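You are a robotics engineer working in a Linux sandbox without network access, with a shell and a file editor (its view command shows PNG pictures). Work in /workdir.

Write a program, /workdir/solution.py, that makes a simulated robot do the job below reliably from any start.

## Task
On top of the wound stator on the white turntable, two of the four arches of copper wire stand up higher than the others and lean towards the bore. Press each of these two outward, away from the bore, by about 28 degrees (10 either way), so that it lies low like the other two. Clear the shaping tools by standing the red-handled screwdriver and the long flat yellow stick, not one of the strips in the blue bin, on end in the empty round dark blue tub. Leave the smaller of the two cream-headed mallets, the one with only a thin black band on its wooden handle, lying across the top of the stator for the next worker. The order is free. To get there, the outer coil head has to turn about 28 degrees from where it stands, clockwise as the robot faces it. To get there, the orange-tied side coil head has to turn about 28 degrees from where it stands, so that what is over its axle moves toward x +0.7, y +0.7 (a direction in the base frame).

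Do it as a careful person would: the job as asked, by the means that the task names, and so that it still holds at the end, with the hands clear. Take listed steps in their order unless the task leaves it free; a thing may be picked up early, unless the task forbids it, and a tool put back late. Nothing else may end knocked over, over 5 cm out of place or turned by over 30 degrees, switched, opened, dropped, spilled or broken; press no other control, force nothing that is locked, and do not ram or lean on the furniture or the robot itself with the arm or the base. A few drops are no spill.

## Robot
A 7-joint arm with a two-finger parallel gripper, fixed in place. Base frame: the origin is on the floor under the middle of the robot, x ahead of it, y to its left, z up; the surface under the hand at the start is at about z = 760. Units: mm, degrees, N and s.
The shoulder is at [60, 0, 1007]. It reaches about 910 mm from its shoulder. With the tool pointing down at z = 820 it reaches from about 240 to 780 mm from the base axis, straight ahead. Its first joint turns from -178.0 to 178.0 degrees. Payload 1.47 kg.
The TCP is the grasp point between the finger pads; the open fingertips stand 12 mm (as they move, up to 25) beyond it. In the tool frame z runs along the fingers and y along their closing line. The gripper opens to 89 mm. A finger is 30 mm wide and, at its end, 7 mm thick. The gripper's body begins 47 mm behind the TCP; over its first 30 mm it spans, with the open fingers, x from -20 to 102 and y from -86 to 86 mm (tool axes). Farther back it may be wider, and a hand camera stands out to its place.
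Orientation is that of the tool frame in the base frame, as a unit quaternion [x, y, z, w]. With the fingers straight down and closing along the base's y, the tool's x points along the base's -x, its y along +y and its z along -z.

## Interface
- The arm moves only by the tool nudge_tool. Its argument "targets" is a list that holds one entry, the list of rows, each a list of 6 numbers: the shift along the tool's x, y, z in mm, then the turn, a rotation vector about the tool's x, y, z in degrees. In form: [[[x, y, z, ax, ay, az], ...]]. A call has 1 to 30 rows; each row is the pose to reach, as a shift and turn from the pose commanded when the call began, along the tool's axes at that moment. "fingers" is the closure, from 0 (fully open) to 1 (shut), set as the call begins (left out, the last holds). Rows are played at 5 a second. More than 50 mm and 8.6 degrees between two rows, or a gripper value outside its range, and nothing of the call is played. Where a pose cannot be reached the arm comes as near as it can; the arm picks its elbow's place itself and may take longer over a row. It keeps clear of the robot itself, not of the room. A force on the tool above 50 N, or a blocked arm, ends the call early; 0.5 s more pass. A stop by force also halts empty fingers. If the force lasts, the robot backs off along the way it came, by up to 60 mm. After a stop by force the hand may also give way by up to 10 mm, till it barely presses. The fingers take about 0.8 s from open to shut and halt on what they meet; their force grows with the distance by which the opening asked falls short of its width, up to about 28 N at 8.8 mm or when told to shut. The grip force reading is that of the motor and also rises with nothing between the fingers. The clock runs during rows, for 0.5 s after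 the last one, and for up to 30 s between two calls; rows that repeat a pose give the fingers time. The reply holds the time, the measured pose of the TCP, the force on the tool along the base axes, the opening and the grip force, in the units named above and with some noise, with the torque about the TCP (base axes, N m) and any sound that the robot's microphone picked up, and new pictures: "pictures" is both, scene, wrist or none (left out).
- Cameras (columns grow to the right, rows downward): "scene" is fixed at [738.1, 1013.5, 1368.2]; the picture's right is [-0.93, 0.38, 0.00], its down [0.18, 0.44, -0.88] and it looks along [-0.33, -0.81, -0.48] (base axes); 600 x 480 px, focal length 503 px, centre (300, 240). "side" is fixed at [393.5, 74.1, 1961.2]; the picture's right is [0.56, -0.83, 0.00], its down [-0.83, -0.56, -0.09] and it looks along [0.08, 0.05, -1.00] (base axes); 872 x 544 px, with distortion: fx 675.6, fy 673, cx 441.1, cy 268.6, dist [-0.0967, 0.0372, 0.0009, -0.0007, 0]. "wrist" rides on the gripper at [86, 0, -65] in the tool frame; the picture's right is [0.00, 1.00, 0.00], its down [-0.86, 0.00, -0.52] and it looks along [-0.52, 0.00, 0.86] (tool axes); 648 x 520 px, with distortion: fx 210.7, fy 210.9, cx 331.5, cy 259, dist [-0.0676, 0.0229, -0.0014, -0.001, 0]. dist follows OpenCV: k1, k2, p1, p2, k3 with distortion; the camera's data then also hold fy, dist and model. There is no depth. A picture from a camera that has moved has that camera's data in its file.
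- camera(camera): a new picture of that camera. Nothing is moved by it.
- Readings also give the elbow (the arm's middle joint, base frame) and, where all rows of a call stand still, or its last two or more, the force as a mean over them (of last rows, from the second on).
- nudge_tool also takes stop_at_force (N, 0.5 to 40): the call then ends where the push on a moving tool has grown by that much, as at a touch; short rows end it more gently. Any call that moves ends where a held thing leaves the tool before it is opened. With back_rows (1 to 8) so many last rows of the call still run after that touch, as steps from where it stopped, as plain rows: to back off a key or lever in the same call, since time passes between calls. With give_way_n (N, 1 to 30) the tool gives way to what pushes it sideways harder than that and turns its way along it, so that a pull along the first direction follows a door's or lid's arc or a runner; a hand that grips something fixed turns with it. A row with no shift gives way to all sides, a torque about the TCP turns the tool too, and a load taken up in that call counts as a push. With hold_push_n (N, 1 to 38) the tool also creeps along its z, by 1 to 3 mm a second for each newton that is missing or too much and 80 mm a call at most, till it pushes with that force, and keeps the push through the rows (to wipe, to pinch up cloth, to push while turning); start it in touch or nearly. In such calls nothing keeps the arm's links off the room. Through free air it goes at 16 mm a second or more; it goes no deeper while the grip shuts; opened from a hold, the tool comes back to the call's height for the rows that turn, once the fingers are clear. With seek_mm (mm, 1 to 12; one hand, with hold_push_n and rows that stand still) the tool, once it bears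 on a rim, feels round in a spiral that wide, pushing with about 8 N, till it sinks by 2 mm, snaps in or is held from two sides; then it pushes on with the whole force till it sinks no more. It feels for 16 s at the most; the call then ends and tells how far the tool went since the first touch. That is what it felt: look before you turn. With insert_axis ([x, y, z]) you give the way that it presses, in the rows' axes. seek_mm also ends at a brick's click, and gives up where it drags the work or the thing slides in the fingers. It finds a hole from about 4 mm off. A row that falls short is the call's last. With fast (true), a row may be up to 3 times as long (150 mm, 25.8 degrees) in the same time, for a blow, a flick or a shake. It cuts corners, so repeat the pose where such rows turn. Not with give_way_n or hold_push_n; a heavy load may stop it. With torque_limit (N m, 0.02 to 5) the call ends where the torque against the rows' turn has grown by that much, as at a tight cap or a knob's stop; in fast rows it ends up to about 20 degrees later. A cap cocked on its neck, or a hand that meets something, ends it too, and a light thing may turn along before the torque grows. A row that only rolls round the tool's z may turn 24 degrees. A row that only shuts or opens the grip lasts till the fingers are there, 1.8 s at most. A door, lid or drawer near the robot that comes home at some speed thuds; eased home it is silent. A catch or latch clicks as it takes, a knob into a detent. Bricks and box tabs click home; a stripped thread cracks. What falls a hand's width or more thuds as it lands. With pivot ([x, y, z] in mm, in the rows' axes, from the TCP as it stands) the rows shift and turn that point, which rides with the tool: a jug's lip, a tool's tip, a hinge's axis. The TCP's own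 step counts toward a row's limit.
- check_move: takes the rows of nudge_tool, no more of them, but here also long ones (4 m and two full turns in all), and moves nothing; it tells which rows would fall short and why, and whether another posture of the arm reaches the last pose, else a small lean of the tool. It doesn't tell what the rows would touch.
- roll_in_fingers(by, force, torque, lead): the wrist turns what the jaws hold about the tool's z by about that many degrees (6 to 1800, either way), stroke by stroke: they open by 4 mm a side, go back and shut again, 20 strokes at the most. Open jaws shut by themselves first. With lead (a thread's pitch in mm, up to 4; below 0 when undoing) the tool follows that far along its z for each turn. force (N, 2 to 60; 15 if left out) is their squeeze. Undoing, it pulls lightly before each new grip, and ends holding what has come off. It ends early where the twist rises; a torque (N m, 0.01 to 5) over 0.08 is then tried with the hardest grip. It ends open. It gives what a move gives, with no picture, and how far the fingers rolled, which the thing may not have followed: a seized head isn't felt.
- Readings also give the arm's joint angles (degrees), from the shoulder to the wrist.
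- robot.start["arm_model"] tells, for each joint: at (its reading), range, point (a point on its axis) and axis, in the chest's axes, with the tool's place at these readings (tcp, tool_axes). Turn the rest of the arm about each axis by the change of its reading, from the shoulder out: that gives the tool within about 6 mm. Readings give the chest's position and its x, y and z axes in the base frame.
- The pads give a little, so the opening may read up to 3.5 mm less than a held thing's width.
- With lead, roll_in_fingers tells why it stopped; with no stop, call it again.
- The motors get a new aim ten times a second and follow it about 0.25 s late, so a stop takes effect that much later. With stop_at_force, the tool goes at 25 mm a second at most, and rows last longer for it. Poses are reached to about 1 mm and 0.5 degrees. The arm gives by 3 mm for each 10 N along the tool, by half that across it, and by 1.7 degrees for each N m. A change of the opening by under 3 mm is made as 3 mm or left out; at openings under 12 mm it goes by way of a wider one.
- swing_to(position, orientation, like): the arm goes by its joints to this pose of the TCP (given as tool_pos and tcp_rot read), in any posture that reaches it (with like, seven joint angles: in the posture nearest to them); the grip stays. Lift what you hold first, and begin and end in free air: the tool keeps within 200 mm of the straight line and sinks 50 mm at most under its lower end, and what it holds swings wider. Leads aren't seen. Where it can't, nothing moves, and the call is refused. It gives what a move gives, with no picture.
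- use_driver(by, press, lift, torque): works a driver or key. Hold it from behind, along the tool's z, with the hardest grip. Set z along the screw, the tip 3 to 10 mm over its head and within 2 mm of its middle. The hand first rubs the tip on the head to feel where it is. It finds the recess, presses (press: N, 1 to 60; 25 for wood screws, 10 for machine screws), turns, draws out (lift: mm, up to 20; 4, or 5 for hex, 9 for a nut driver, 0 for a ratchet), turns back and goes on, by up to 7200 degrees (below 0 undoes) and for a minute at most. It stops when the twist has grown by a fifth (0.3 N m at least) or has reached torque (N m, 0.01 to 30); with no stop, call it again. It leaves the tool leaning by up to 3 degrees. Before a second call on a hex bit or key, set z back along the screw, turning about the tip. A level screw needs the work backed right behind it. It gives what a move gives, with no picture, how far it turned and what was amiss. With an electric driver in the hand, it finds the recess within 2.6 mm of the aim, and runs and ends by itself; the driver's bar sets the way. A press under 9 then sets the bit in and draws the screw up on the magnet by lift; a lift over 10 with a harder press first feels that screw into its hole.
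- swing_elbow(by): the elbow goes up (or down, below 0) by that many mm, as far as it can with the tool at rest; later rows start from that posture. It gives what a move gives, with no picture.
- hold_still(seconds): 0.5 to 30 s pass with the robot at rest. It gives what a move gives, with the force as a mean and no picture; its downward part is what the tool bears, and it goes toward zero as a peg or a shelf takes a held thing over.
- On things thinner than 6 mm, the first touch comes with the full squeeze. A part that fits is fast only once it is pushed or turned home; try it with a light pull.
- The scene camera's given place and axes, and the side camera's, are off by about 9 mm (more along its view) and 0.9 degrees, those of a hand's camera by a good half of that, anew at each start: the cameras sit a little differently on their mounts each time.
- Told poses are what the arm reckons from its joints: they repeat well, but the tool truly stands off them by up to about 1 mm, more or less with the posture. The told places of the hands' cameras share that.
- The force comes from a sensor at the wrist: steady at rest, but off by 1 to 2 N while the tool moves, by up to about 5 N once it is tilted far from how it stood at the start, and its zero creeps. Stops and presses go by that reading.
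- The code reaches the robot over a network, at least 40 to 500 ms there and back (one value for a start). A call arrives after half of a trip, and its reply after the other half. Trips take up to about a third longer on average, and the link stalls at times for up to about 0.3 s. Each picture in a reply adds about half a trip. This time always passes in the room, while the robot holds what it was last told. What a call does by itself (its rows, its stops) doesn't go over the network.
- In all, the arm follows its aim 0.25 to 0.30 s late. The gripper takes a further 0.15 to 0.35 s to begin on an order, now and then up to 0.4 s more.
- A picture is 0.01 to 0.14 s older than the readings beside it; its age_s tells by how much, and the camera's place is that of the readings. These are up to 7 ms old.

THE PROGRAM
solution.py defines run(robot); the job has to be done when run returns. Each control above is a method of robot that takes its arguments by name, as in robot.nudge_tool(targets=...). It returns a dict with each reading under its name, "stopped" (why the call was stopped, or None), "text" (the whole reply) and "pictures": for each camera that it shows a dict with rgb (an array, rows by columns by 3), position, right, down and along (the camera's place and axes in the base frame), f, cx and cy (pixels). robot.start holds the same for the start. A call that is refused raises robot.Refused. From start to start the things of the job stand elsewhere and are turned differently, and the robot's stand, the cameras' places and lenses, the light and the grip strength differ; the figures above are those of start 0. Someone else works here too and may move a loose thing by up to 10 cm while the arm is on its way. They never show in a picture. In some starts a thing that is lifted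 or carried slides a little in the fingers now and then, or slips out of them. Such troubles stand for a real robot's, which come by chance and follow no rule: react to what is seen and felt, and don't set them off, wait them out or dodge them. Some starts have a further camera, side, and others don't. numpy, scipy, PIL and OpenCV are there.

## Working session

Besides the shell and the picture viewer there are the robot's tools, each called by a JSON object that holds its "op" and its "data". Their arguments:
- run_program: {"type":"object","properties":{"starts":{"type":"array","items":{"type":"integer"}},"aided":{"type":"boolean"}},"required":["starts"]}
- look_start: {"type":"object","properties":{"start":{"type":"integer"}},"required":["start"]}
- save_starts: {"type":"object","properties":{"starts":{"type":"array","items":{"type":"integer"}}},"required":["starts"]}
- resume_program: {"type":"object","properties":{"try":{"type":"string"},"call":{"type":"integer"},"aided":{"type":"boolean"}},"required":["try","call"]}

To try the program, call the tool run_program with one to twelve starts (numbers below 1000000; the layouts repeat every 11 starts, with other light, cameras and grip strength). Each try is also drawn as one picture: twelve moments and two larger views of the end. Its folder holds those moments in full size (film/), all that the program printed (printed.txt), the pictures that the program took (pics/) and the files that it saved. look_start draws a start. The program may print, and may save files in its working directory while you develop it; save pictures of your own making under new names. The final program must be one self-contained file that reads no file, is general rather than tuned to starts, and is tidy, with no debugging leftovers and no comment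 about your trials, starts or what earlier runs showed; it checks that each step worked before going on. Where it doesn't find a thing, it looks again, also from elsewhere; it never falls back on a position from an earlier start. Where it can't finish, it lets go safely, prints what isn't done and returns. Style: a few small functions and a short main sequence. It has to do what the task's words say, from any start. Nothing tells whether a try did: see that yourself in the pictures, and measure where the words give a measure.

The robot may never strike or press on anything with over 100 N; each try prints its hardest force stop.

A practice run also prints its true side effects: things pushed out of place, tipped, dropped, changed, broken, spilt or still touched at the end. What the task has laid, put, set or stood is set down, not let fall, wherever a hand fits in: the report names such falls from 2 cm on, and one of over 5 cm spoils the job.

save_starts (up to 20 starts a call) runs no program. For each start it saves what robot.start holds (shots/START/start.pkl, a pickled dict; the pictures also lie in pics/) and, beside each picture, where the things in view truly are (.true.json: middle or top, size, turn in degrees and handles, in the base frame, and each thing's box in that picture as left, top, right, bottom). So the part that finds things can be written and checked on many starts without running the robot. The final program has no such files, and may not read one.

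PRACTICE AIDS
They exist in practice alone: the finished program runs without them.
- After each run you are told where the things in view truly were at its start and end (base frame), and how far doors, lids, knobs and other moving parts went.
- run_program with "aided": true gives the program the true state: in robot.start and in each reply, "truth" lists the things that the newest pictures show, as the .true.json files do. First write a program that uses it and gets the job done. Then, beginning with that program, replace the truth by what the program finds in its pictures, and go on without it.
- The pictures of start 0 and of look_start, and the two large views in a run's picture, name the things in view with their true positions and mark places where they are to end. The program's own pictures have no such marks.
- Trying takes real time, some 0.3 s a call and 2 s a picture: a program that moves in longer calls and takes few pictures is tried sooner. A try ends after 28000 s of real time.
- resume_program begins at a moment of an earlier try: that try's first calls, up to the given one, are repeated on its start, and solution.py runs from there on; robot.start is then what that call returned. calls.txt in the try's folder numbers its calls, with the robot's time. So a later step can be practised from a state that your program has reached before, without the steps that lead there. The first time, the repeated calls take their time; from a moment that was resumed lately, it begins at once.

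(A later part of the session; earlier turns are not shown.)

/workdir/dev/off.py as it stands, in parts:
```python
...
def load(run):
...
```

View /workdir/runs/041_start700/film.png

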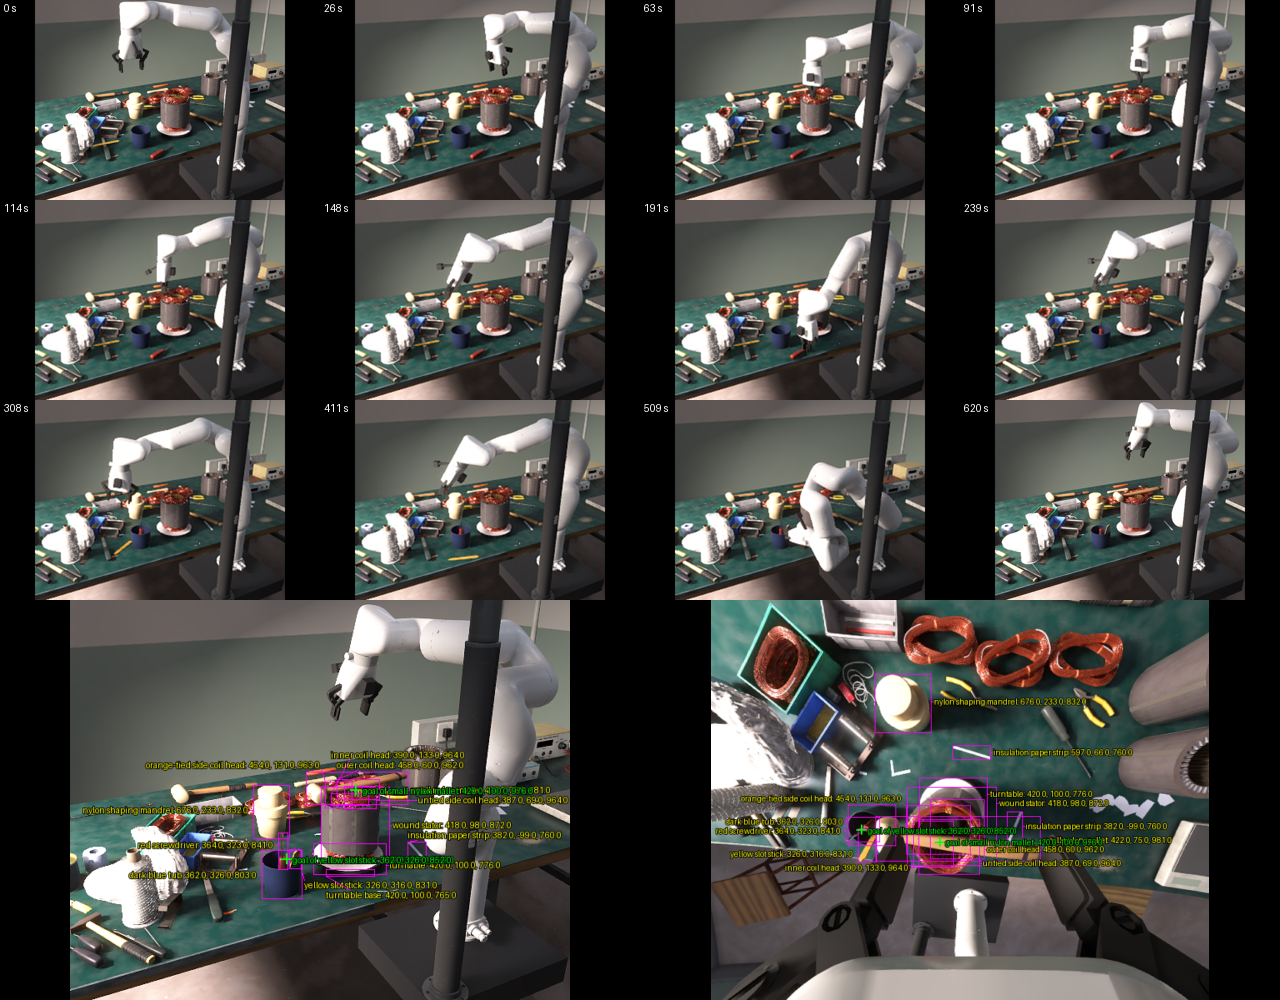

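```bash
cd /workdir; sed -n 600,620p solution.py; sed -n 685,990p solution.py
```

```text
            return pictures
        if attempt:
            shunned.append(guess)
    raise Trouble(f"the {shape.name} is not to be seen")


def still_there(cell, shape, picture, slack):
    """Whether a picture shows a thing where it was found, within a slack along and across its axis. Glare can hide
    it, so a poor picture is let pass where the thing was missed before and then found again in the same place."""
    before = cell.seen[shape]
    now = fit([picture], shape, before)
    off = np.abs((now.p - before.p) @ np.transpose([before.axis, np.cross(UP, before.axis)]))
    if now.score > 0.22 and (off < slack).all() and now.axis @ before.axis > 0.99:
        return True
    cell.missed.append(before.p)
    return now.score < 0.5 and any(spread(place - before.p) < 8 for place in cell.missed[:-1])


# ---------------------------------------------------------------- pressing the coil heads

def find_stator(cell):
def find_lying(cell, shape):
    """Finds a thing on the bench, and the clutter round it."""
    cell.scan(locate(cell, shape))
    spot = cell.seen[shape]
    cell.forget(string(*(spot.p + np.outer(shape.ends, spot.axis)), shape.girth + 3))


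def grasps(cell, shape, along, width, tilts):
    """Scored ways to take a lying thing at a place along its axis, with the fingertips down on the bench."""
    spot, arm = cell.seen[shape], cell.arm
    point, toward = spot.p + along * spot.axis, unit(spot.axis * FLAT)
    for side, tilt in itertools.product((1, -1), tilts):
        R = tilted(side * toward, side * tilt)
        z = BENCH + (FINGERTIP + 1) * -R[2, 2] + 15 * abs(R[2, 0])
        pose = Pose(point + R[:, 2] * (z - point[2]) / R[2, 2], R)
        joints = arm.posture(pose)
        if joints is None or arm.margin(arm.solve(raised(pose, 60), joints)) < 5:
            continue
        room, keys = cell.room_at(joints, width + TAKING_PLAY), [(shape.name, along), (shape.name, side, tilt)]
        if room > -3:
            score = min(room, 12) + min(arm.margin(joints), 20) / 4 - 15 * abs(R[:, 2] @ spot.axis)
            yield score - 3 * sum(map(cell.tried.count, keys)), Grasp(pose, joints, width, keys)


def best_grasp(cell, shape, along, width, tilts):
    options = list(grasps(cell, shape, along, width, tilts))
    if not options:
        raise Trouble(f"the hand has no room to take the {shape.name}")
    return max(options, key=lambda option: option[0])[1]


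def in_hand(cell, shape, pose, along):
    """A place along the axis of a thing whose lower end is on the bench, in the axes of a grasp that has centred it."""
    spot = cell.seen[shape]
    middle = level(spot.p, BENCH + 2 - min(spot.axis[2] * end for end in shape.ends))
    return pose.R.T @ (middle + along * spot.axis - pose.p) * [1, 0, 1]


def check_grip(cell, grasp):
    if abs(cell.arm.width - grasp.width) > 4.5:
        raise Trouble("the thing is not in the fingers")


def pick_up(cell, shape, grasp):
    """Takes a thing, and returns the pose at which the fingers shut."""
    arm = cell.arm
    cell.tried += grasp.keys
    arm.grip(grasp.width + TAKING_PLAY)
    hover = raised(grasp.pose, 60)
    travel(cell, hover, arm.solve(hover, grasp.joints))
    picture = cell.snap()
    if not still_there(cell, shape, picture, (14, 4.5)):
        raise Trouble(f"the {shape.name} has been moved")
    cell.seen[shape] = fit(cell.closeups + [picture], shape, cell.seen[shape])
    arm.land(grasp.pose.p[2], 4)
    arm.slide(UP * 0.8)
    arm.grip(0)
    check_grip(cell, grasp)
    cell.taken_from = Pose(arm.p, arm.R)
    cell.load = string(*(in_hand(cell, shape, cell.taken_from, end) for end in shape.ends), shape.girth)
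    arm.slide(UP * 10, step=4)
    arm.slide(UP * 55)
    check_grip(cell, grasp)
    return cell.taken_from


def let_go(cell):
    """Opens the fingers a little, so that the thing settles between them, and then wide."""
    for by in (4, LEAVING_PLAY - 4):
        cell.arm.grip(cell.arm.width + by)
    cell.load, cell.taken_from = np.zeros((0, 4)), None


def put_down(cell, pose):
    """Sets what the hand holds down at a pose, or below the hand if that cannot be reached, and lifts the hand."""
    arm = cell.arm
    if pose is not None and arm.width > 3:
        with contextlib.suppress(Trouble):
            arm.slide(UP * np.clip(1000 - arm.p[2], 0, 110))
            travel(cell, raised(pose, 40))
        for _ in range(4):
            if arm.touch(max(arm.p[2] - 100, BENCH + 10), step=4.0):
                break
    let_go(cell)
    arm.slide(UP * np.clip(1050 - arm.p[2], 0, 110))


# ---------------------------------------------------------------- standing the tools in the tub

# A stance: where along its axis a tool is taken, how wide it is there, where its foot is, how far from the tub's
# middle the foot is set, how it is then leant toward the rim, and the turns about its own axis in which it may stand.
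# The screwdriver stands on its handle in the middle, where it keeps the stick's foot from sliding across the tub;
# its lean only makes up for the handle's sag in the fingers. The stick stops just short of the light tub's rim.
Stance = namedtuple("Stance", "along width foot offset lean spins")
STANCES = {
    SCREWDRIVER: [Stance(along, 6, -43, 0, -3, (0,)) for along in (68, 82)],
    STICK: [Stance(along, 18, -72.5 * np.sign(along), 29.5, 8, (0, 180)) for along in (-40, -33, 38, -48)],
}


def standing(pictures, tub, shape):
    """Columns along a tool that stands in the tub, or None. Every way for it to stand is tried on the pictures."""
    disc = grid(np.zeros(3), 48, 4).reshape(-1, 3)
    feet = disc[(spread(disc) < 42) & (disc % 8 == 0).all(1)] + level(tub, TUB_FLOOR)
    axes = disc[spread(disc) < TUB_MOUTH] + level(tub, TUB_RIM) - feet[:, None]
    axes /= np.linalg.norm(axes, axis=2, keepdims=True)
    best, colour = (0.3, None), shape.parts[0][0]
    for foot in {stance.foot for stance in STANCES[shape]}:
        like, clear = np.mean([picture.shows(colour, feet[:, None] + abs(along - foot) * axes)
                               for picture in pictures for along in np.linspace(*shape.coloured, 8)], 0)
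        scores = like / np.maximum(clear, 0.5)
        if scores.max() > best[0]:
            i, j = np.nonzero(scores > 0.88 * scores.max())
            start = feet[i].mean(0)
            best = scores.max(), string(start, start + np.ptp(shape.ends) * unit(axes[i, j].mean(0)), shape.girth)
    return best[1]


def tools_in_tub(cell):
    """Finds the tub, and tells which tools stand in it."""
    pictures = locate(cell, TUB)
    tub = cell.seen[TUB].p
    cell.mark(TUB, [[*tub, TUB_RADIUS]])
    for shape in STANCES:
        cell.known.pop(shape, None)
        columns = standing(pictures, tub, shape)
        if columns is not None:
            cell.mark(shape, columns)
    cell.scan(pictures)
    return [shape for shape in STANCES if shape in cell.known]


def upright_pose(cell, shape, stance, held, least_room):
    """The best pose, posture above it and tilting axis for standing a tool taken in the pose `held`, or None."""
    arm, tub = cell.arm, cell.seen[TUB].p
    foot = in_hand(cell, shape, held, stance.foot)
    axis = unit(in_hand(cell, shape, held, stance.along) - foot)
    across = np.array([0, np.sign(axis[0]), 0])
    erect = np.array([np.cross(across, axis), across, axis])
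    others = np.vstack([np.zeros((0, 4))] + [cell.known[other] for other in STANCES if other in cell.known])
    opening, options = stance.width + LEAVING_PLAY, []
    hand, body = hand_balls(opening), string(foot, foot + 140 * axis, shape.girth)
    for angle, spin in itertools.product(range(0, 360, 15), stance.spins):
        place, hinge = level(tub + stance.offset * heading(angle), TUB_FLOOR), heading(angle + 90)
        pose, leant = (Pose(place - R @ foot, R) for R in (
            turn(hinge, lean) @ turn(UP, angle + spin) @ erect for lean in (0, stance.lean)))
        room = min(cell.room(np.vstack([placed(hand, pose), placed(hand, leant)])), gap(placed(body, pose), others))
        if room > least_room and spread(pose.p - 250 * pose.R[:, 2]) < 620:
            options.append((min(room, 10) + 3 * pose.R[:, 2] @ unit(tub * FLAT), pose, leant, hinge))
    for _, pose, leant, hinge in sorted(options, key=lambda option: -option[0]):
        joints = arm.posture(leant)
        path = [joints] if joints is None else [joints, arm.solve(pose, joints), arm.solve(raised(pose, 110), joints)]
        if min(map(arm.margin, path)) > 10 + least_room and np.abs(path[2] - path[1]).max() < 35:
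            if len(cell.load) or min(cell.room_at(low, opening) for low in path[:2]) > least_room:
                return pose, path[2], hinge
    return None


def plan_standing(cell, shape):
    """The best stance and grasp from which a tool can be stood in the tub, or None."""
    tilts = np.array([0, 10, 20, 30])
    options = [(score - 5 * rank, stance, grasp) for rank, stance in enumerate(STANCES[shape])
               for score, grasp in grasps(cell, shape, stance.along, stance.width, np.sign(stance.foot) * tilts)]
    for room, (_, stance, grasp) in itertools.product((7, 2), sorted(options, key=lambda option: -option[0])):
        if upright_pose(cell, shape, stance, grasp.pose, room):
            return stance, grasp
    return None


def lay_anew(cell, shape):
    """Lays a tool down again, turned about its middle or where the other has lain, so that its end can be taken."""
    spot, grasp = cell.seen[shape], best_grasp(cell, shape, 0, 2 * shape.girth + 2, (0, 10, -10, 20, -20))
    places = [level(cell.seen[tool].p, spot.p[2]) for tool in [shape, *(STANCES.keys() & cell.known)]]
    turns = sorted((turn(UP, angle) for angle in range(45, 360, 45)), key=lambda R: -(spot.p * FLAT) @ R @ spot.axis)
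    for place, R in itertools.product(places, turns):
        cell.seen[shape] = anew = spot._replace(p=place, axis=R @ spot.axis)
        joints = cell.arm.posture(Pose(place + R @ (grasp.pose.p - spot.p), R @ grasp.pose.R))
        free = cell.room(string(*(place + UP * 12 + np.outer(shape.ends, anew.axis)), shape.girth)) > 0
        free = free and joints is not None and cell.room_at(joints, grasp.width + LEAVING_PLAY) > 0
        fits = free and plan_standing(cell, shape)
        cell.seen[shape] = spot
        if fits:
            held = pick_up(cell, shape, grasp)
            put_down(cell, Pose(place + R @ (held.p - spot.p), R @ held.R))
            cell.seen[shape] = anew
            return


def carry_over_tub(cell, shape, stance, held):
    """Looks at the tub once more and brings the tool upright over it; returns its pose and the axis to lean about."""
    tub = cell.seen[TUB].p
    aside = heading(bearing(tub) + 90)
    aside *= np.sign(aside @ (tub - cell.seen[STATOR].p))
    if not still_there(cell, TUB, view(cell, tub + 90 * aside, 260), 6):
        tools_in_tub(cell)
    plan = upright_pose(cell, shape, stance, held, -2)
    if plan is None:
        raise Trouble("the tub cannot be reached")
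    pose, joints, hinge = plan
    travel(cell, raised(pose, 110), joints)
    return pose, hinge


def stand_tool(cell, shape):
    arm = cell.arm
    if shape in tools_in_tub(cell):
        return
    find_lying(cell, shape)
    plan = plan_standing(cell, shape)
    if plan is None:
        lay_anew(cell, shape)
        raise Trouble(f"the hand has no room to take the {shape.name} to the tub")
    stance, grasp = plan
    held = pick_up(cell, shape, grasp)
    pose, hinge = carry_over_tub(cell, shape, stance, held)
    check_grip(cell, grasp)
    arm.land(pose.p[2], 12)
    arm.slide(UP, twist=stance.lean * hinge, pivot=in_hand(cell, shape, held, stance.foot).tolist())
    let_go(cell)
    arm.slide(turn(hinge, stance.lean) @ UP * 75 - 15 * arm.R[:, 2])
    if shape not in tools_in_tub(cell):
        raise Trouble(f"the {shape.name} does not stand in the tub")


# ---------------------------------------------------------------- laying the mallet

BALANCE, MALLET_SLOPE, HANDLE_DEPTH = -35, 3, 10


def mallet_on_stator(cell):
    pictures = find_stator(cell)
    centre = cell.seen[STATOR].p
    spot = spot_in(pictures, MALLET._replace(height=LOW_CREST + HANDLE_DEPTH), centre, 60)
    balanced = spread(spot.p + BALANCE * spot.axis - centre) < 35
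    return spot.score > 0.8 * MALLET.least and balanced and abs(spot.p[2] - LOW_CREST) < 35


def lying_pose(cell, held):
    """The pose that lays the mallet level across the stator, in the dips between its arches."""
    arm, spot = cell.arm, cell.seen[MALLET]
    rest = in_hand(cell, MALLET, held, BALANCE + 10)
    levelled = turn(unit(np.cross(spot.axis, UP)), MALLET_SLOPE) @ held.R
    options = []
    for angle in (cell.high_side or 0) - 6 + np.arange(0, 360, 90):
        R = turn(UP, angle - bearing(spot.axis)) @ levelled
        pose = Pose(level(cell.seen[STATOR].p, LOW_CREST + HANDLE_DEPTH) - R @ rest, R)
        joints = arm.posture(pose)
        if arm.margin(joints) > 12:
            options.append((np.abs(joints - arm.joints).max(), pose))
    if not options:
        raise Trouble("the stator cannot be reached")
    return min(options, key=lambda option: option[0])[1]


def lay_mallet(cell):
    arm = cell.arm
    if mallet_on_stator(cell):
        return
    find_lying(cell, MALLET)
    grasp = best_grasp(cell, MALLET, BALANCE, 25, (0, 12, -12))
    held = pick_up(cell, MALLET, grasp)
    for _ in range(3):
        pose = lying_pose(cell, held)
        travel(cell, raised(pose, 70))
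        if still_there(cell, STATOR, cell.snap(), 14):
            break
        find_stator(cell)
    else:
        raise Trouble("the stator does not stay put")
    check_grip(cell, grasp)
    arm.land(pose.p[2], 18)
    let_go(cell)
    arm.slide(UP * 70)
    if not mallet_on_stator(cell):
        raise Trouble("the mallet does not lie on the stator")


# ---------------------------------------------------------------- the job

def look_round(cell):
    cell.album += survey(cell, (-35, 0, 35), 560)
    calibrate(cell.album)


def persist(cell, step, *things):
    """Tries a step a few times, putting back what the hand holds in between; returns why it never worked."""
    for _ in range(8):
        try:
            return step(cell, *things)
        except Exception as trouble:
            reason = str(trouble) or "an unknown fault"
        with contextlib.suppress(cell.arm.robot.Refused):
            put_down(cell, cell.taken_from)
        cell.clutter = cell.clutter[:0]
    return reason


def run(robot):
    cell = Cell(robot)
    steps = [("looking over the bench", look_round), ("pressing the coil heads down", press_coil_heads),
             ("standing the screwdriver in the tub", stand_tool, SCREWDRIVER),
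             ("standing the stick in the tub", stand_tool, STICK), ("laying the mallet on the stator", lay_mallet)]
    for name, *step in steps:
        reason = persist(cell, *step)
        if reason:
            print(f"Not done: {name} ({reason}).")
```

```bash
cd /workdir; cat > dev/t_sheet.py <<'E'
import sys,glob,os,json,cv2,numpy as np
run,lo,hi,out=sys.argv[1],int(sys.argv[2]),int(sys.argv[3]),sys.argv[4]
ims=[]
for f in sorted(glob.glob(f'runs/{run}/pics/*wrist.png')):
    n=int(os.path.basename(f).split('_')[0])
    if lo<=n<=hi:
        im=cv2.resize(cv2.imread(f),(389,312)); p=json.load(open(f[:-3]+'json'))['position']
        cv2.putText(im,f"{n} {p[0]:.0f},{p[1]:.0f},{p[2]:.0f}",(4,18),0,0.55,(0,255,255),2); ims.append(im)
while len(ims)%5: ims.append(np.zeros_like(ims[0]))
cv2.imwrite(out,np.vstack([np.hstack(ims[i:i+5]) for i in range(0,len(ims),5)]))
print(len(ims))
E
python dev/t_sheet.py 041_start700 156 275 /tmp/s700.png; python dev/t_sheet.py 042_start707 110 215 /tmp/s707.png; python dev/t_sheet.py 041_start702 108 160 /tmp/s702.png;  python dev/t_sheet.py 042_start709 105 152 /tmp/s709.png; sed -n 88,175p runs/042_start707/calls.txt | paste - - - -
```

```text
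25
20
10
15
88 171.2 s swing_to	89 173.1 s nudge_tool	90 178.4 s nudge_tool	91 180.7 s swing_to
92 182.9 s swing_to	93 183.9 s nudge_tool	94 187.4 s nudge_tool	95 189.7 s nudge_tool
96 190.9 s nudge_tool	97 193.3 s nudge_tool	98 194.9 s nudge_tool	99 196.5 s nudge_tool
100 198.9 s nudge_tool	101 201.1 s nudge_tool	102 203.7 s nudge_tool	103 206.3 s nudge_tool
104 208.5 s swing_to	105 210.8 s swing_to	106 211.8 s nudge_tool	107 213.4 s swing_to
108 214.4 s nudge_tool	109 215.9 s swing_to	110 216.9 s nudge_tool	111 220.7 s swing_to
112 221.7 s nudge_tool	113 223.2 s swing_to	114 224.2 s nudge_tool	115 226.3 s swing_to
116 228.1 s nudge_tool	117 234.1 s nudge_tool	118 236.1 s swing_to	119 237.1 s nudge_tool
120 240.8 s nudge_tool	121 243.2 s nudge_tool	122 244.3 s nudge_tool	123 246.9 s nudge_tool
124 248.5 s nudge_tool	125 250.3 s nudge_tool	126 253.0 s nudge_tool	127 255.9 s swing_to
128 258.7 s swing_to	129 260.3 s nudge_tool	130 263.6 s nudge_tool	131 264.9 s nudge_tool
132 267.1 s nudge_tool	133 269.3 s nudge_tool	134 271.9 s nudge_tool	135 273.8 s nudge_tool
136 276.0 s nudge_tool	137 278.6 s nudge_tool	138 281.0 s nudge_tool	139 283.4 s swing_to
140 285.6 s swing_to	141 286.6 s nudge_tool	142 288.9 s swing_to	143 290.7 s nudge_tool
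144 292.8 s swing_to	145 294.6 s nudge_tool	146 299.0 s swing_to	147 300.1 s nudge_tool
148 301.6 s swing_to	149 303.4 s nudge_tool	150 304.8 s swing_to	151 305.8 s nudge_tool
152 311.7 s nudge_tool	153 313.1 s swing_to	154 314.6 s swing_to	155 315.6 s nudge_tool
156 319.3 s nudge_tool	157 321.4 s nudge_tool	158 322.7 s nudge_tool	159 325.1 s nudge_tool
160 326.7 s nudge_tool	161 328.5 s nudge_tool	162 330.1 s swing_to	163 331.6 s swing_to
164 332.6 s nudge_tool	165 334.7 s nudge_tool	166 336.4 s swing_to	167 337.6 s swing_to
168 338.8 s swing_to	169 340.0 s swing_to	170 341.2 s swing_to	171 342.5 s swing_to
172 343.8 s swing_to	173 344.9 s swing_to	174 346.1 s swing_to	175 347.8 s nudge_tool
```

View /tmp/s700.png

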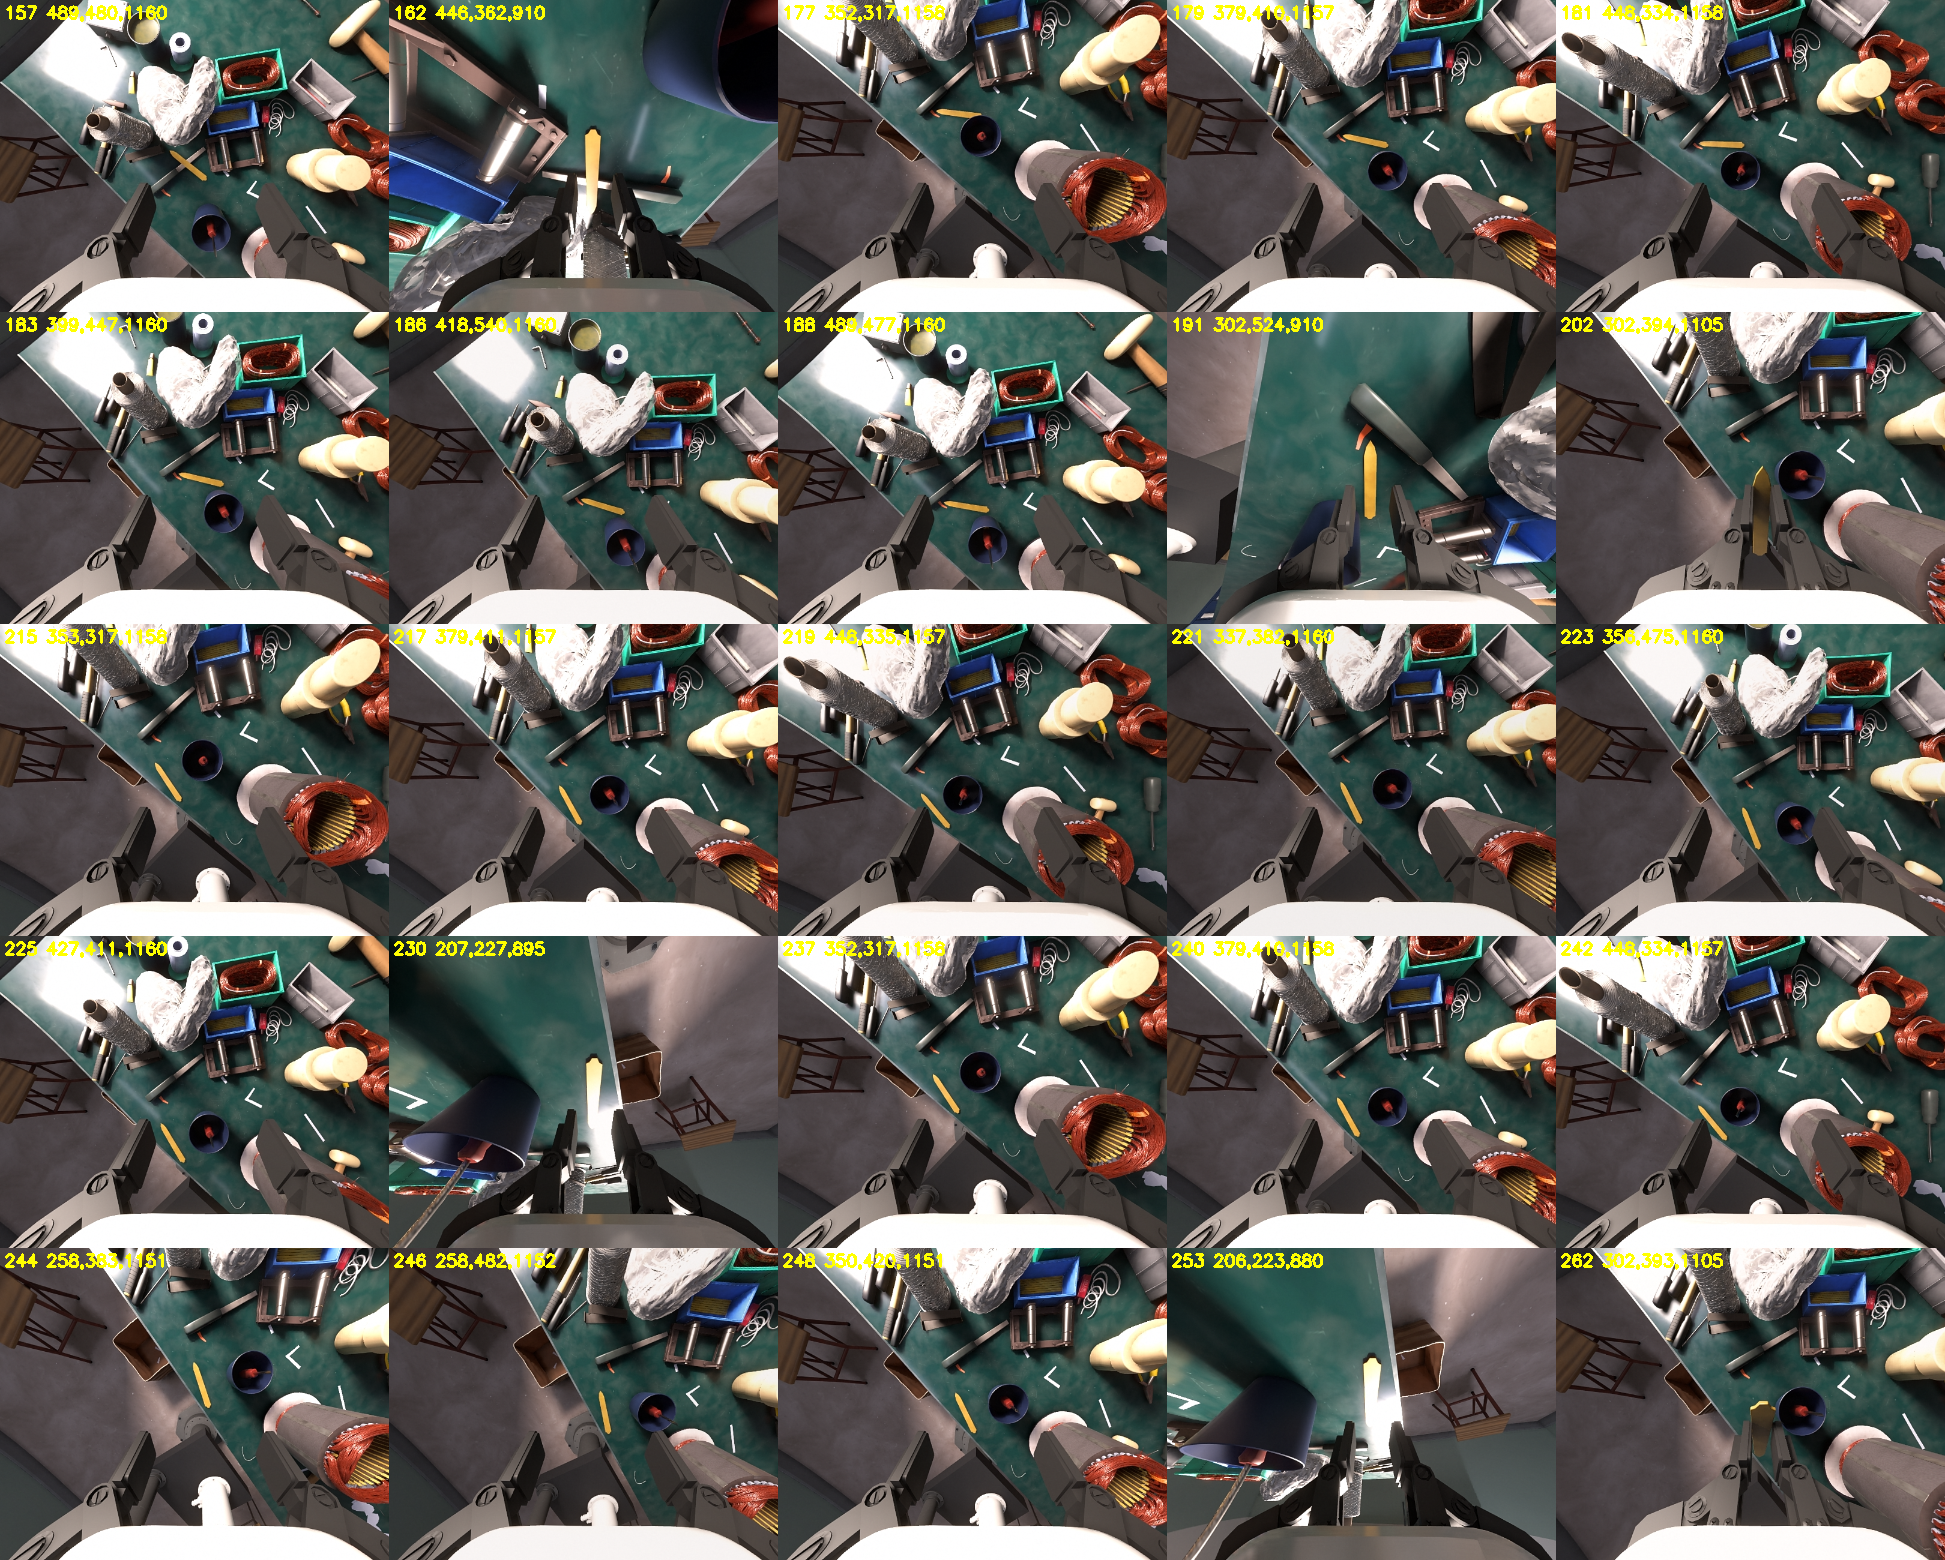

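View /tmp/s707.png

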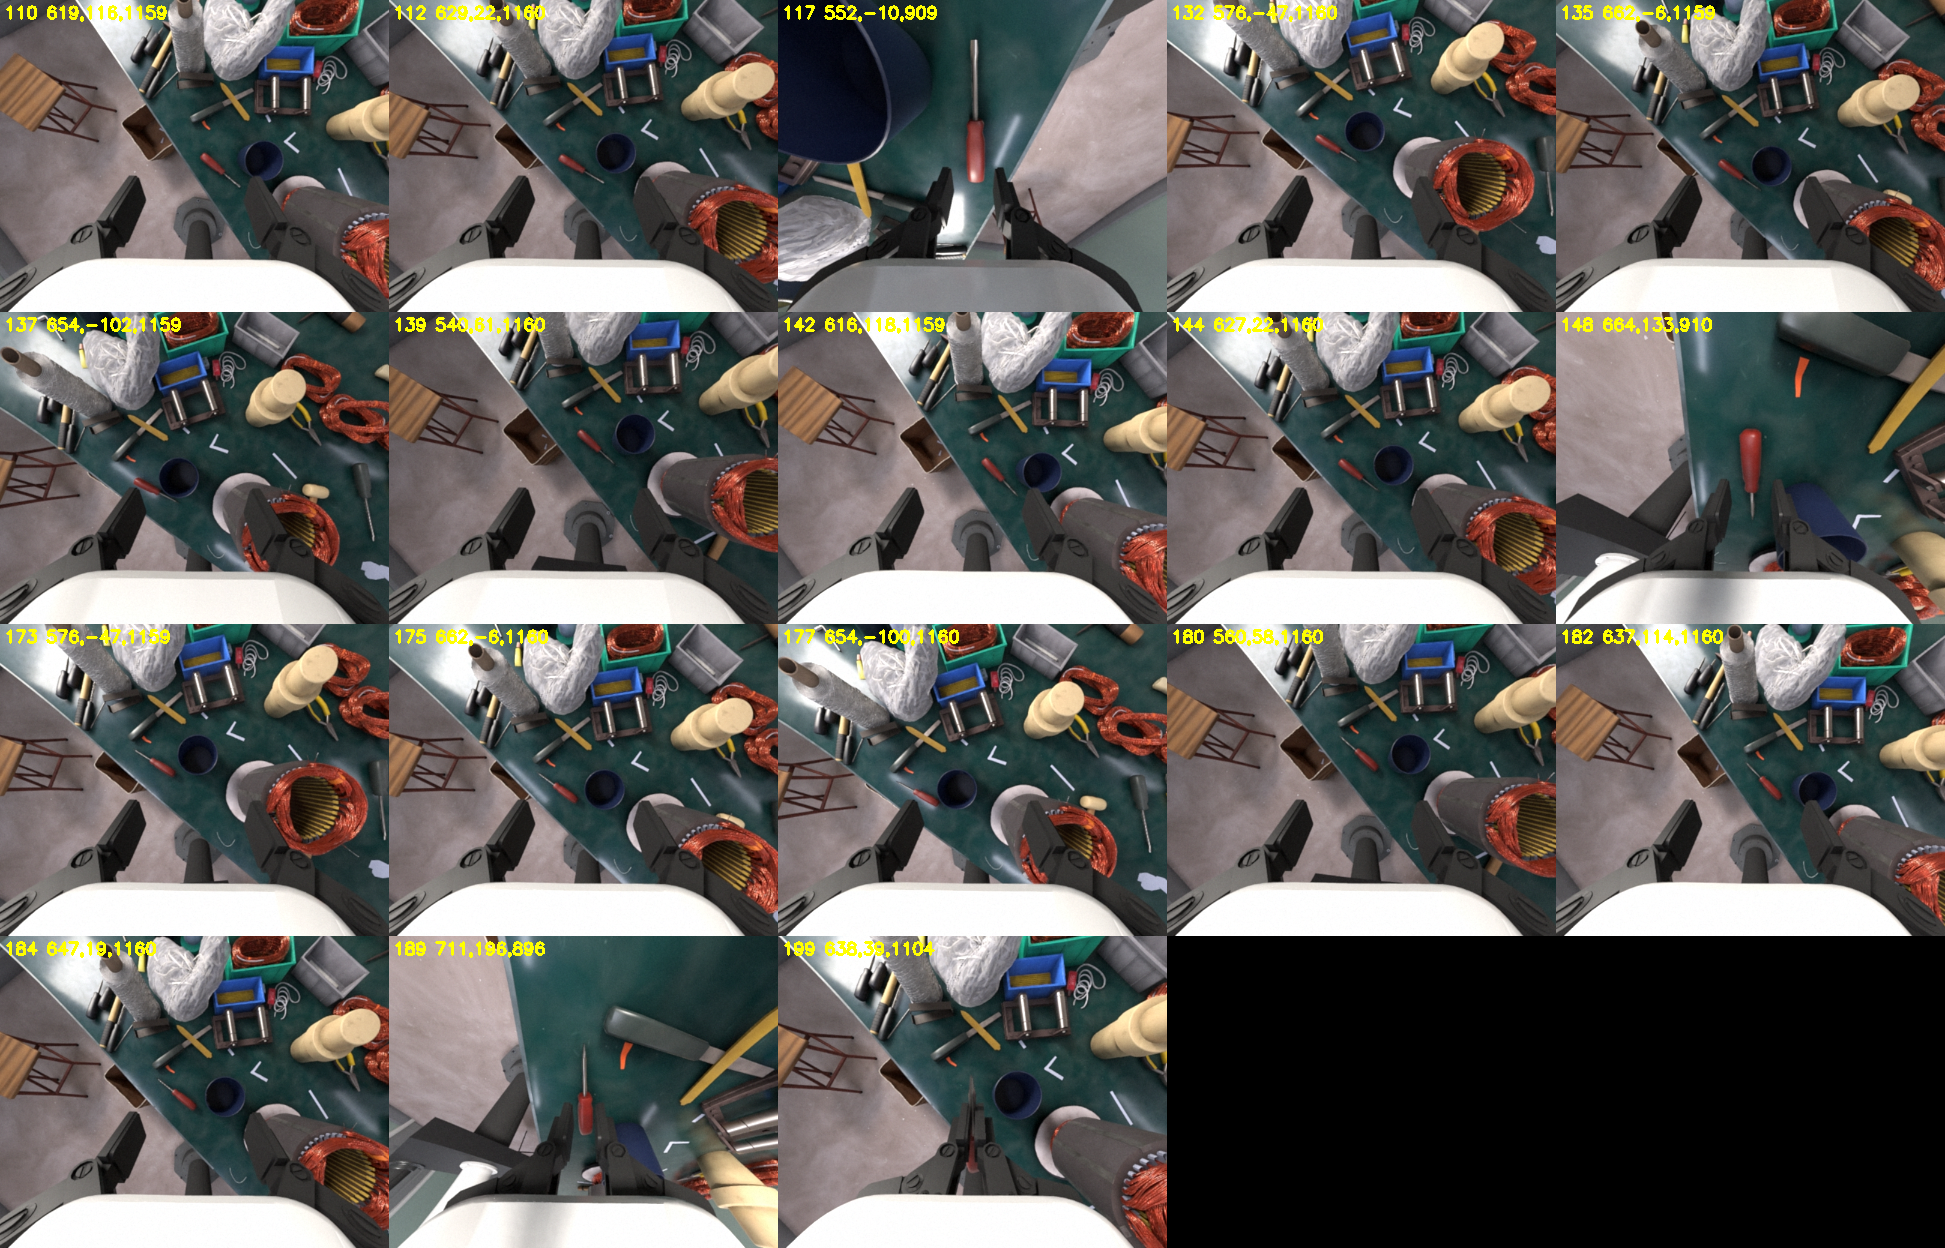

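View /tmp/s709.png

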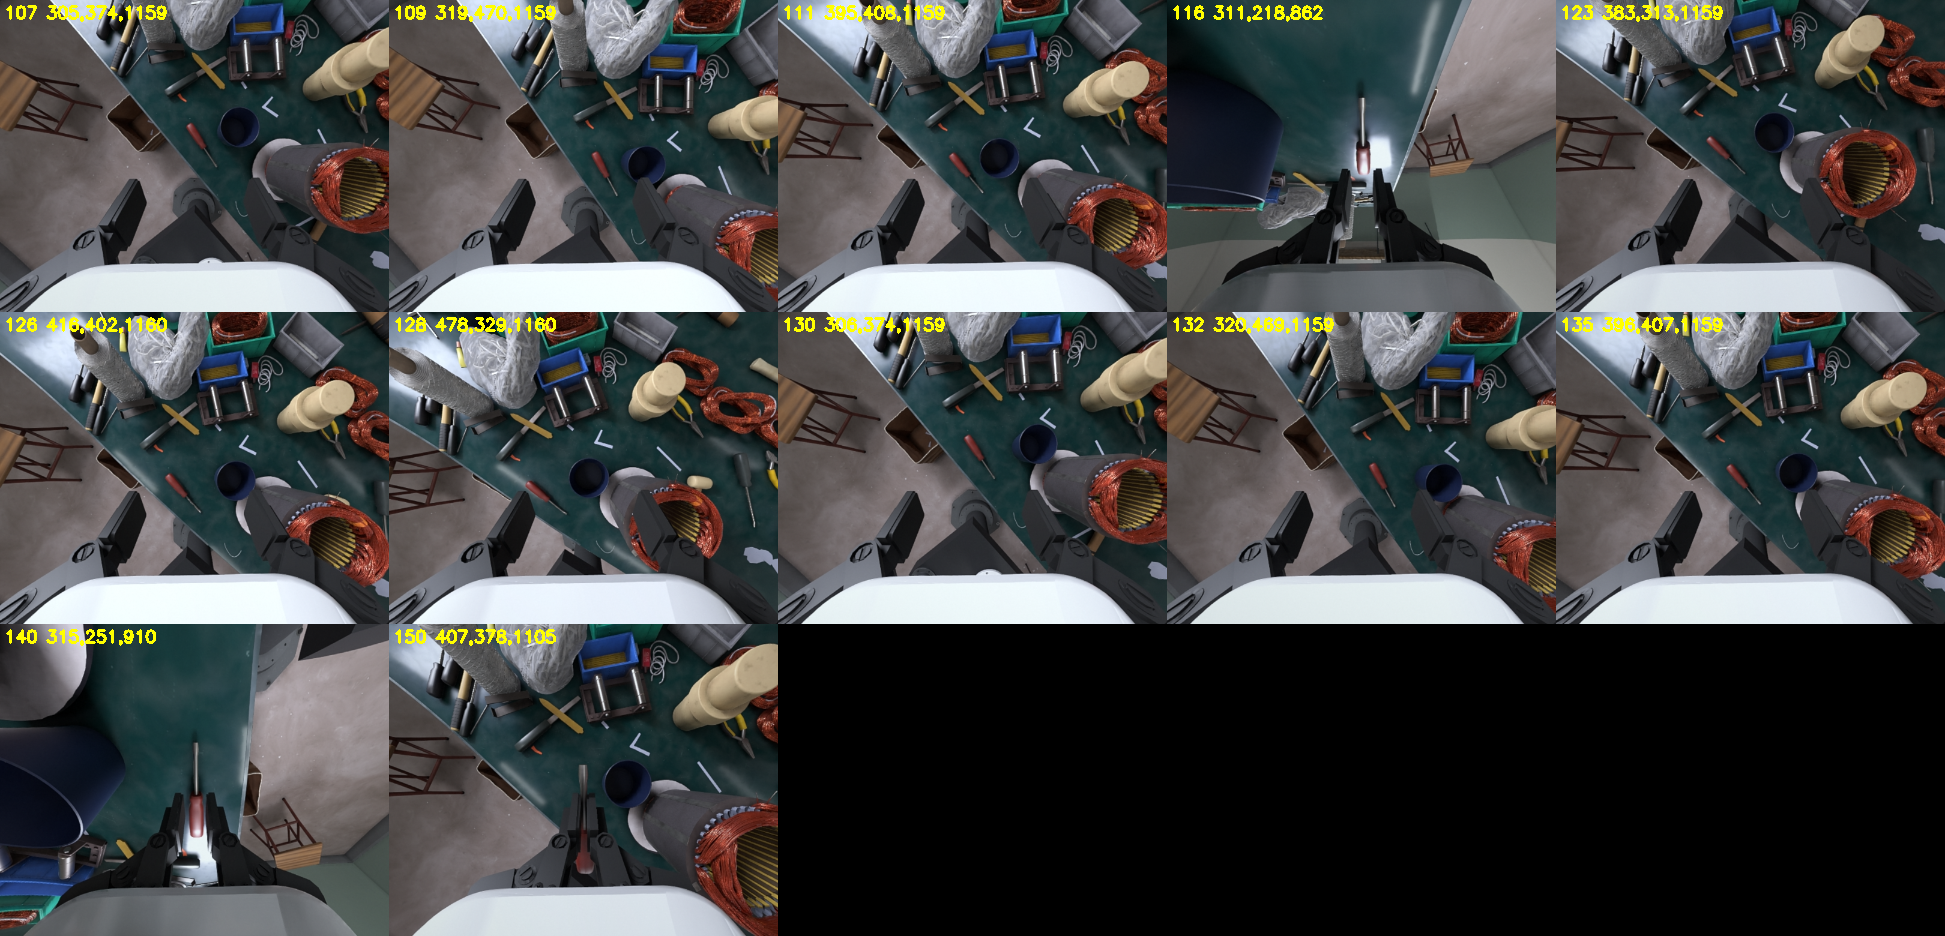

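View /tmp/s702.png

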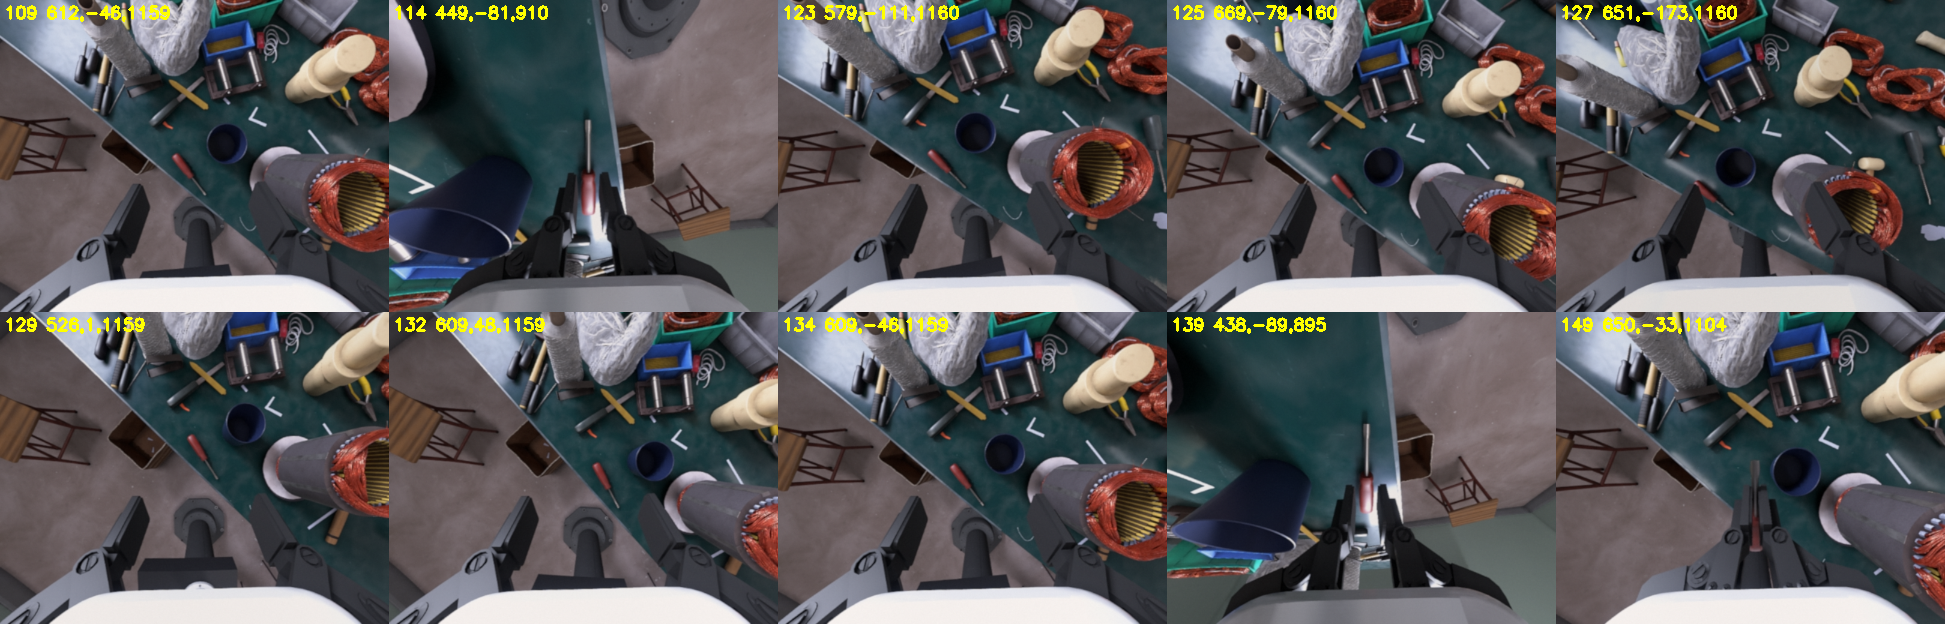

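```bash
cd /workdir; cat > solution.py <<'E'
def run(robot):
    s = robot.start
    print({k: s[k] for k in s if k in ("t", "tool_pos", "gripper_width", "finger_force", "stopped", "ft_force")})
    print(s["text"][:700])
    robot.camera(camera="wrist")
    robot.camera(camera="scene")
E
cat > dev/t_tub709.py <<'E'
import json,cv2,numpy as np
out=[]
for n in ('111','116','123'):
    d=json.load(open(f'runs/042_start709/pics/{n}_wrist.json')); im=cv2.imread(f'runs/042_start709/pics/{n}_wrist.png')
    R=np.array([d['right'],d['down'],d['along']]); K=np.array([[d['f'],0,d['cx']],[0,d.get('fy',d['f']),d['cy']],[0,0,1]])
    for c,col in (((423,348),(0,0,255)),((456,304),(0,255,0))):
        for z,r in ((760,45),(846,52)):
            a=np.linspace(0,2*np.pi,90); P=np.c_[c[0]+r*np.cos(a),c[1]+r*np.sin(a),np.full(90,z)]
            Q=(P-d['position'])@R.T; Q=Q[Q[:,2]>0.45*np.linalg.norm(Q,axis=1)]
            if len(Q):
                uv=cv2.projectPoints(Q,np.zeros(3),np.zeros(3),K,np.array(d['dist']))[0].reshape(-1,2)
                for u in uv: cv2.circle(im,tuple(int(x) for x in u),1,col,-1)
    out.append(im)
cv2.imwrite('/tmp/tub709.png',np.hstack(out))
E
python dev/t_tub709.py
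```

```text
(no output)
```

{"op": "resume_program", "data": {"try": "041_start700", "call": 170}}

```text
start 700: the program ran to its end; ended at 368 s after 2 calls; force stops 0; side effects: slot stick was dropped, not set down; picture: runs/043_start700/film.png
truly, at the start (base frame, mm): outer coil head middle [451.0, 68.0, 971.0], turned to -28.0 degrees (shut -30.0, open 14.0); orange-tied side coil head middle [444.0, 124.0, 973.0], turned to -28.0 degrees (shut -30.0, open 14.0); red screwdriver middle [245.0, 263.0, 769.0], turned -69.0 degrees; dark blue tub middle [362.0, 326.0, 803.0], turned -11.0 degrees; yellow slot stick middle [436.0, 487.0, 769.0], turned -85.0 degrees; small nylon mallet middle [471.0, -104.0, 774.0], turned -154.0 degrees; wound stator middle [418.0, 98.0, 872.0], turned -135.0 degrees; inner coil head middle [388.0, 132.0, 964.0], turned to -0.0 degrees (shut -30.0, open 36.0); untied side coil head middle [388.0, 68.0, 964.0], turned to -0.0 degrees (shut -30.0, open 14.0); cradle roller middle [539.0, 437.0, 792.0], turned to -0.0 degrees (shut 0.0, open 360.0); flat file middle [399.0, 501.0, 767.0], turned -7.0 degrees; orange tie scrap middle [322.0, 477.0, 760.0], its own corners [[317.0, 493.0, 760.0], [317.0, 478.0, 760.0], [327.0, 462.0, 760.0], [326.0, 493.0, 760.0]], 100% lying open; paper offcut middle [500.0, 386.0, 760.0], its own corners [[497.0, 398.0, 760.0], [495.0, 374.0, 760.0], [503.0, 374.0, 760.0], [505.0, 397.0, 760.0]], 100% lying open; bent paper strip middle [522.0, 279.0, 760.0], its own corners [[501.0, 296.0, 760.0], [519.0, 239.0, 760.0], [527.0, 242.0, 760.0], [548.0, 302.0, 760.0]], 100% lying open; tongs arm middle [371.0, 606.0, 800.0], turned to -0.0 degrees (shut 0.0, open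 17.0); cradle roller middle [616.0, 382.0, 792.0], turned to -0.0 degrees (shut 0.0, open 360.0)
truly, at the end (base frame, mm): outer coil head middle [458.0, 60.0, 962.0], turned to 0.2 degrees (shut -30.0, open 14.0); orange-tied side coil head middle [454.0, 131.0, 963.0], turned to 2.0 degrees (shut -30.0, open 14.0); red screwdriver middle [364.0, 323.0, 841.0], turned -40.0 degrees; dark blue tub middle [362.0, 326.0, 803.0], turned -11.0 degrees; yellow slot stick middle [244.0, 363.0, 761.0], turned -106.0 degrees; small nylon mallet middle [471.0, -104.0, 774.0], turned -154.0 degrees; wound stator middle [418.0, 98.0, 872.0], turned -137.0 degrees; inner coil head middle [390.0, 133.0, 964.0], turned to -0.2 degrees (shut -30.0, open 36.0); untied side coil head middle [387.0, 69.0, 964.0], turned to -0.3 degrees (shut -30.0, open 14.0); orange tie scrap middle [322.0, 477.0, 760.0], its own corners [[317.0, 493.0, 760.0], [317.0, 478.0, 760.0], [327.0, 461.0, 760.0], [326.0, 493.0, 760.0]], 100% lying open; flat file middle [399.0, 501.0, 767.0], turned -7.0 degrees; paper offcut middle [500.0, 386.0, 760.0], its own corners [[497.0, 398.0, 760.0], [495.0, 374.0, 760.0], [503.0, 374.0, 760.0], [505.0, 397.0, 760.0]], 100% lying open; cradle roller middle [539.0, 437.0, 792.0], turned to -0.0 degrees (shut 0.0, open 360.0); bent paper strip middle [522.0, 279.0, 760.0], its own corners [[501.0, 296.0, 760.0], [519.0, 239.0, 760.0], [527.0, 242.0, 760.0], [548.0, 302.0, 760.0]], 100% lying open; tongs arm middle [371.0, 606.0, 800.0], turned to -0.0 degrees (shut 0.0, open 17.0); turntable middle [420.0, 100.0, 776.0], turned to -2.2 degrees (shut 0.0, open 360.0)
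truly, parts that move: outer coil head turns from -30 (shut) to 14 (open) degrees: -28 at the start, -28 to 0.2 on the way, 0.2 at the end; orange-tied side coil head turns from -30 (shut) to 14 (open) degrees: -28 at the start, -28 to 2 on the way, 2 at the end; inner coil head turns from -30 (shut) to 36 (open) degrees: -0 at the start, -0.2 to -0 on the way, -0.2 at the end; untied side coil head turns from -30 (shut) to 14 (open) degrees: -0 at the start, -0.3 to -0 on the way, -0.3 at the end; cradle roller turns from 0 (shut) to 360 (open) degrees: -0 at the start, -0 to -0 on the way, -0 at the end; tongs arm turns from 0 (shut) to 17 (open) degrees: -0 at the start, -0 to -0 on the way, -0 at the end; cradle roller turns from 0 (shut) to 360 (open) degrees: -0 at the start, -0 to -0 on the way, -0 at the end; turntable turns from 0 (shut) to 360 (open) degrees: 0 at the start, -3.8 to 3.3 on the way, -2.2 at the end
{'stopped': None, 't': 366.9, 'tool_pos': [310.7, 340.0, 1060.0], 'ft_force': [0.4, 0.6, -1.0], 'gripper_width': 0.0, 'finger_force': 21.5}
t: 366.9
tool_pos: [310.7, 340.0, 1060.0]
tcp_rot: [0.704, -0.093, 0.699, 0.092]
ft_force: [0.4, 0.6, -1.0]
wrist_torque: [-0.04, -0.14, -0.14]
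gripper_width: 0.0
finger_force: 21.5
joint angles: [82.0, 0.1, 8.2, 134.3, -79.0, 100.4, 135.5]
elbow: [60.0, 52.9, 1300.0]
chest position: [-0.1, -0.1, 1007.0]
chest axes: [[1.0, 0.0, 0.0], [0.0, 1.0, 0.0], [0.0, 0.0, 1.0]]
```

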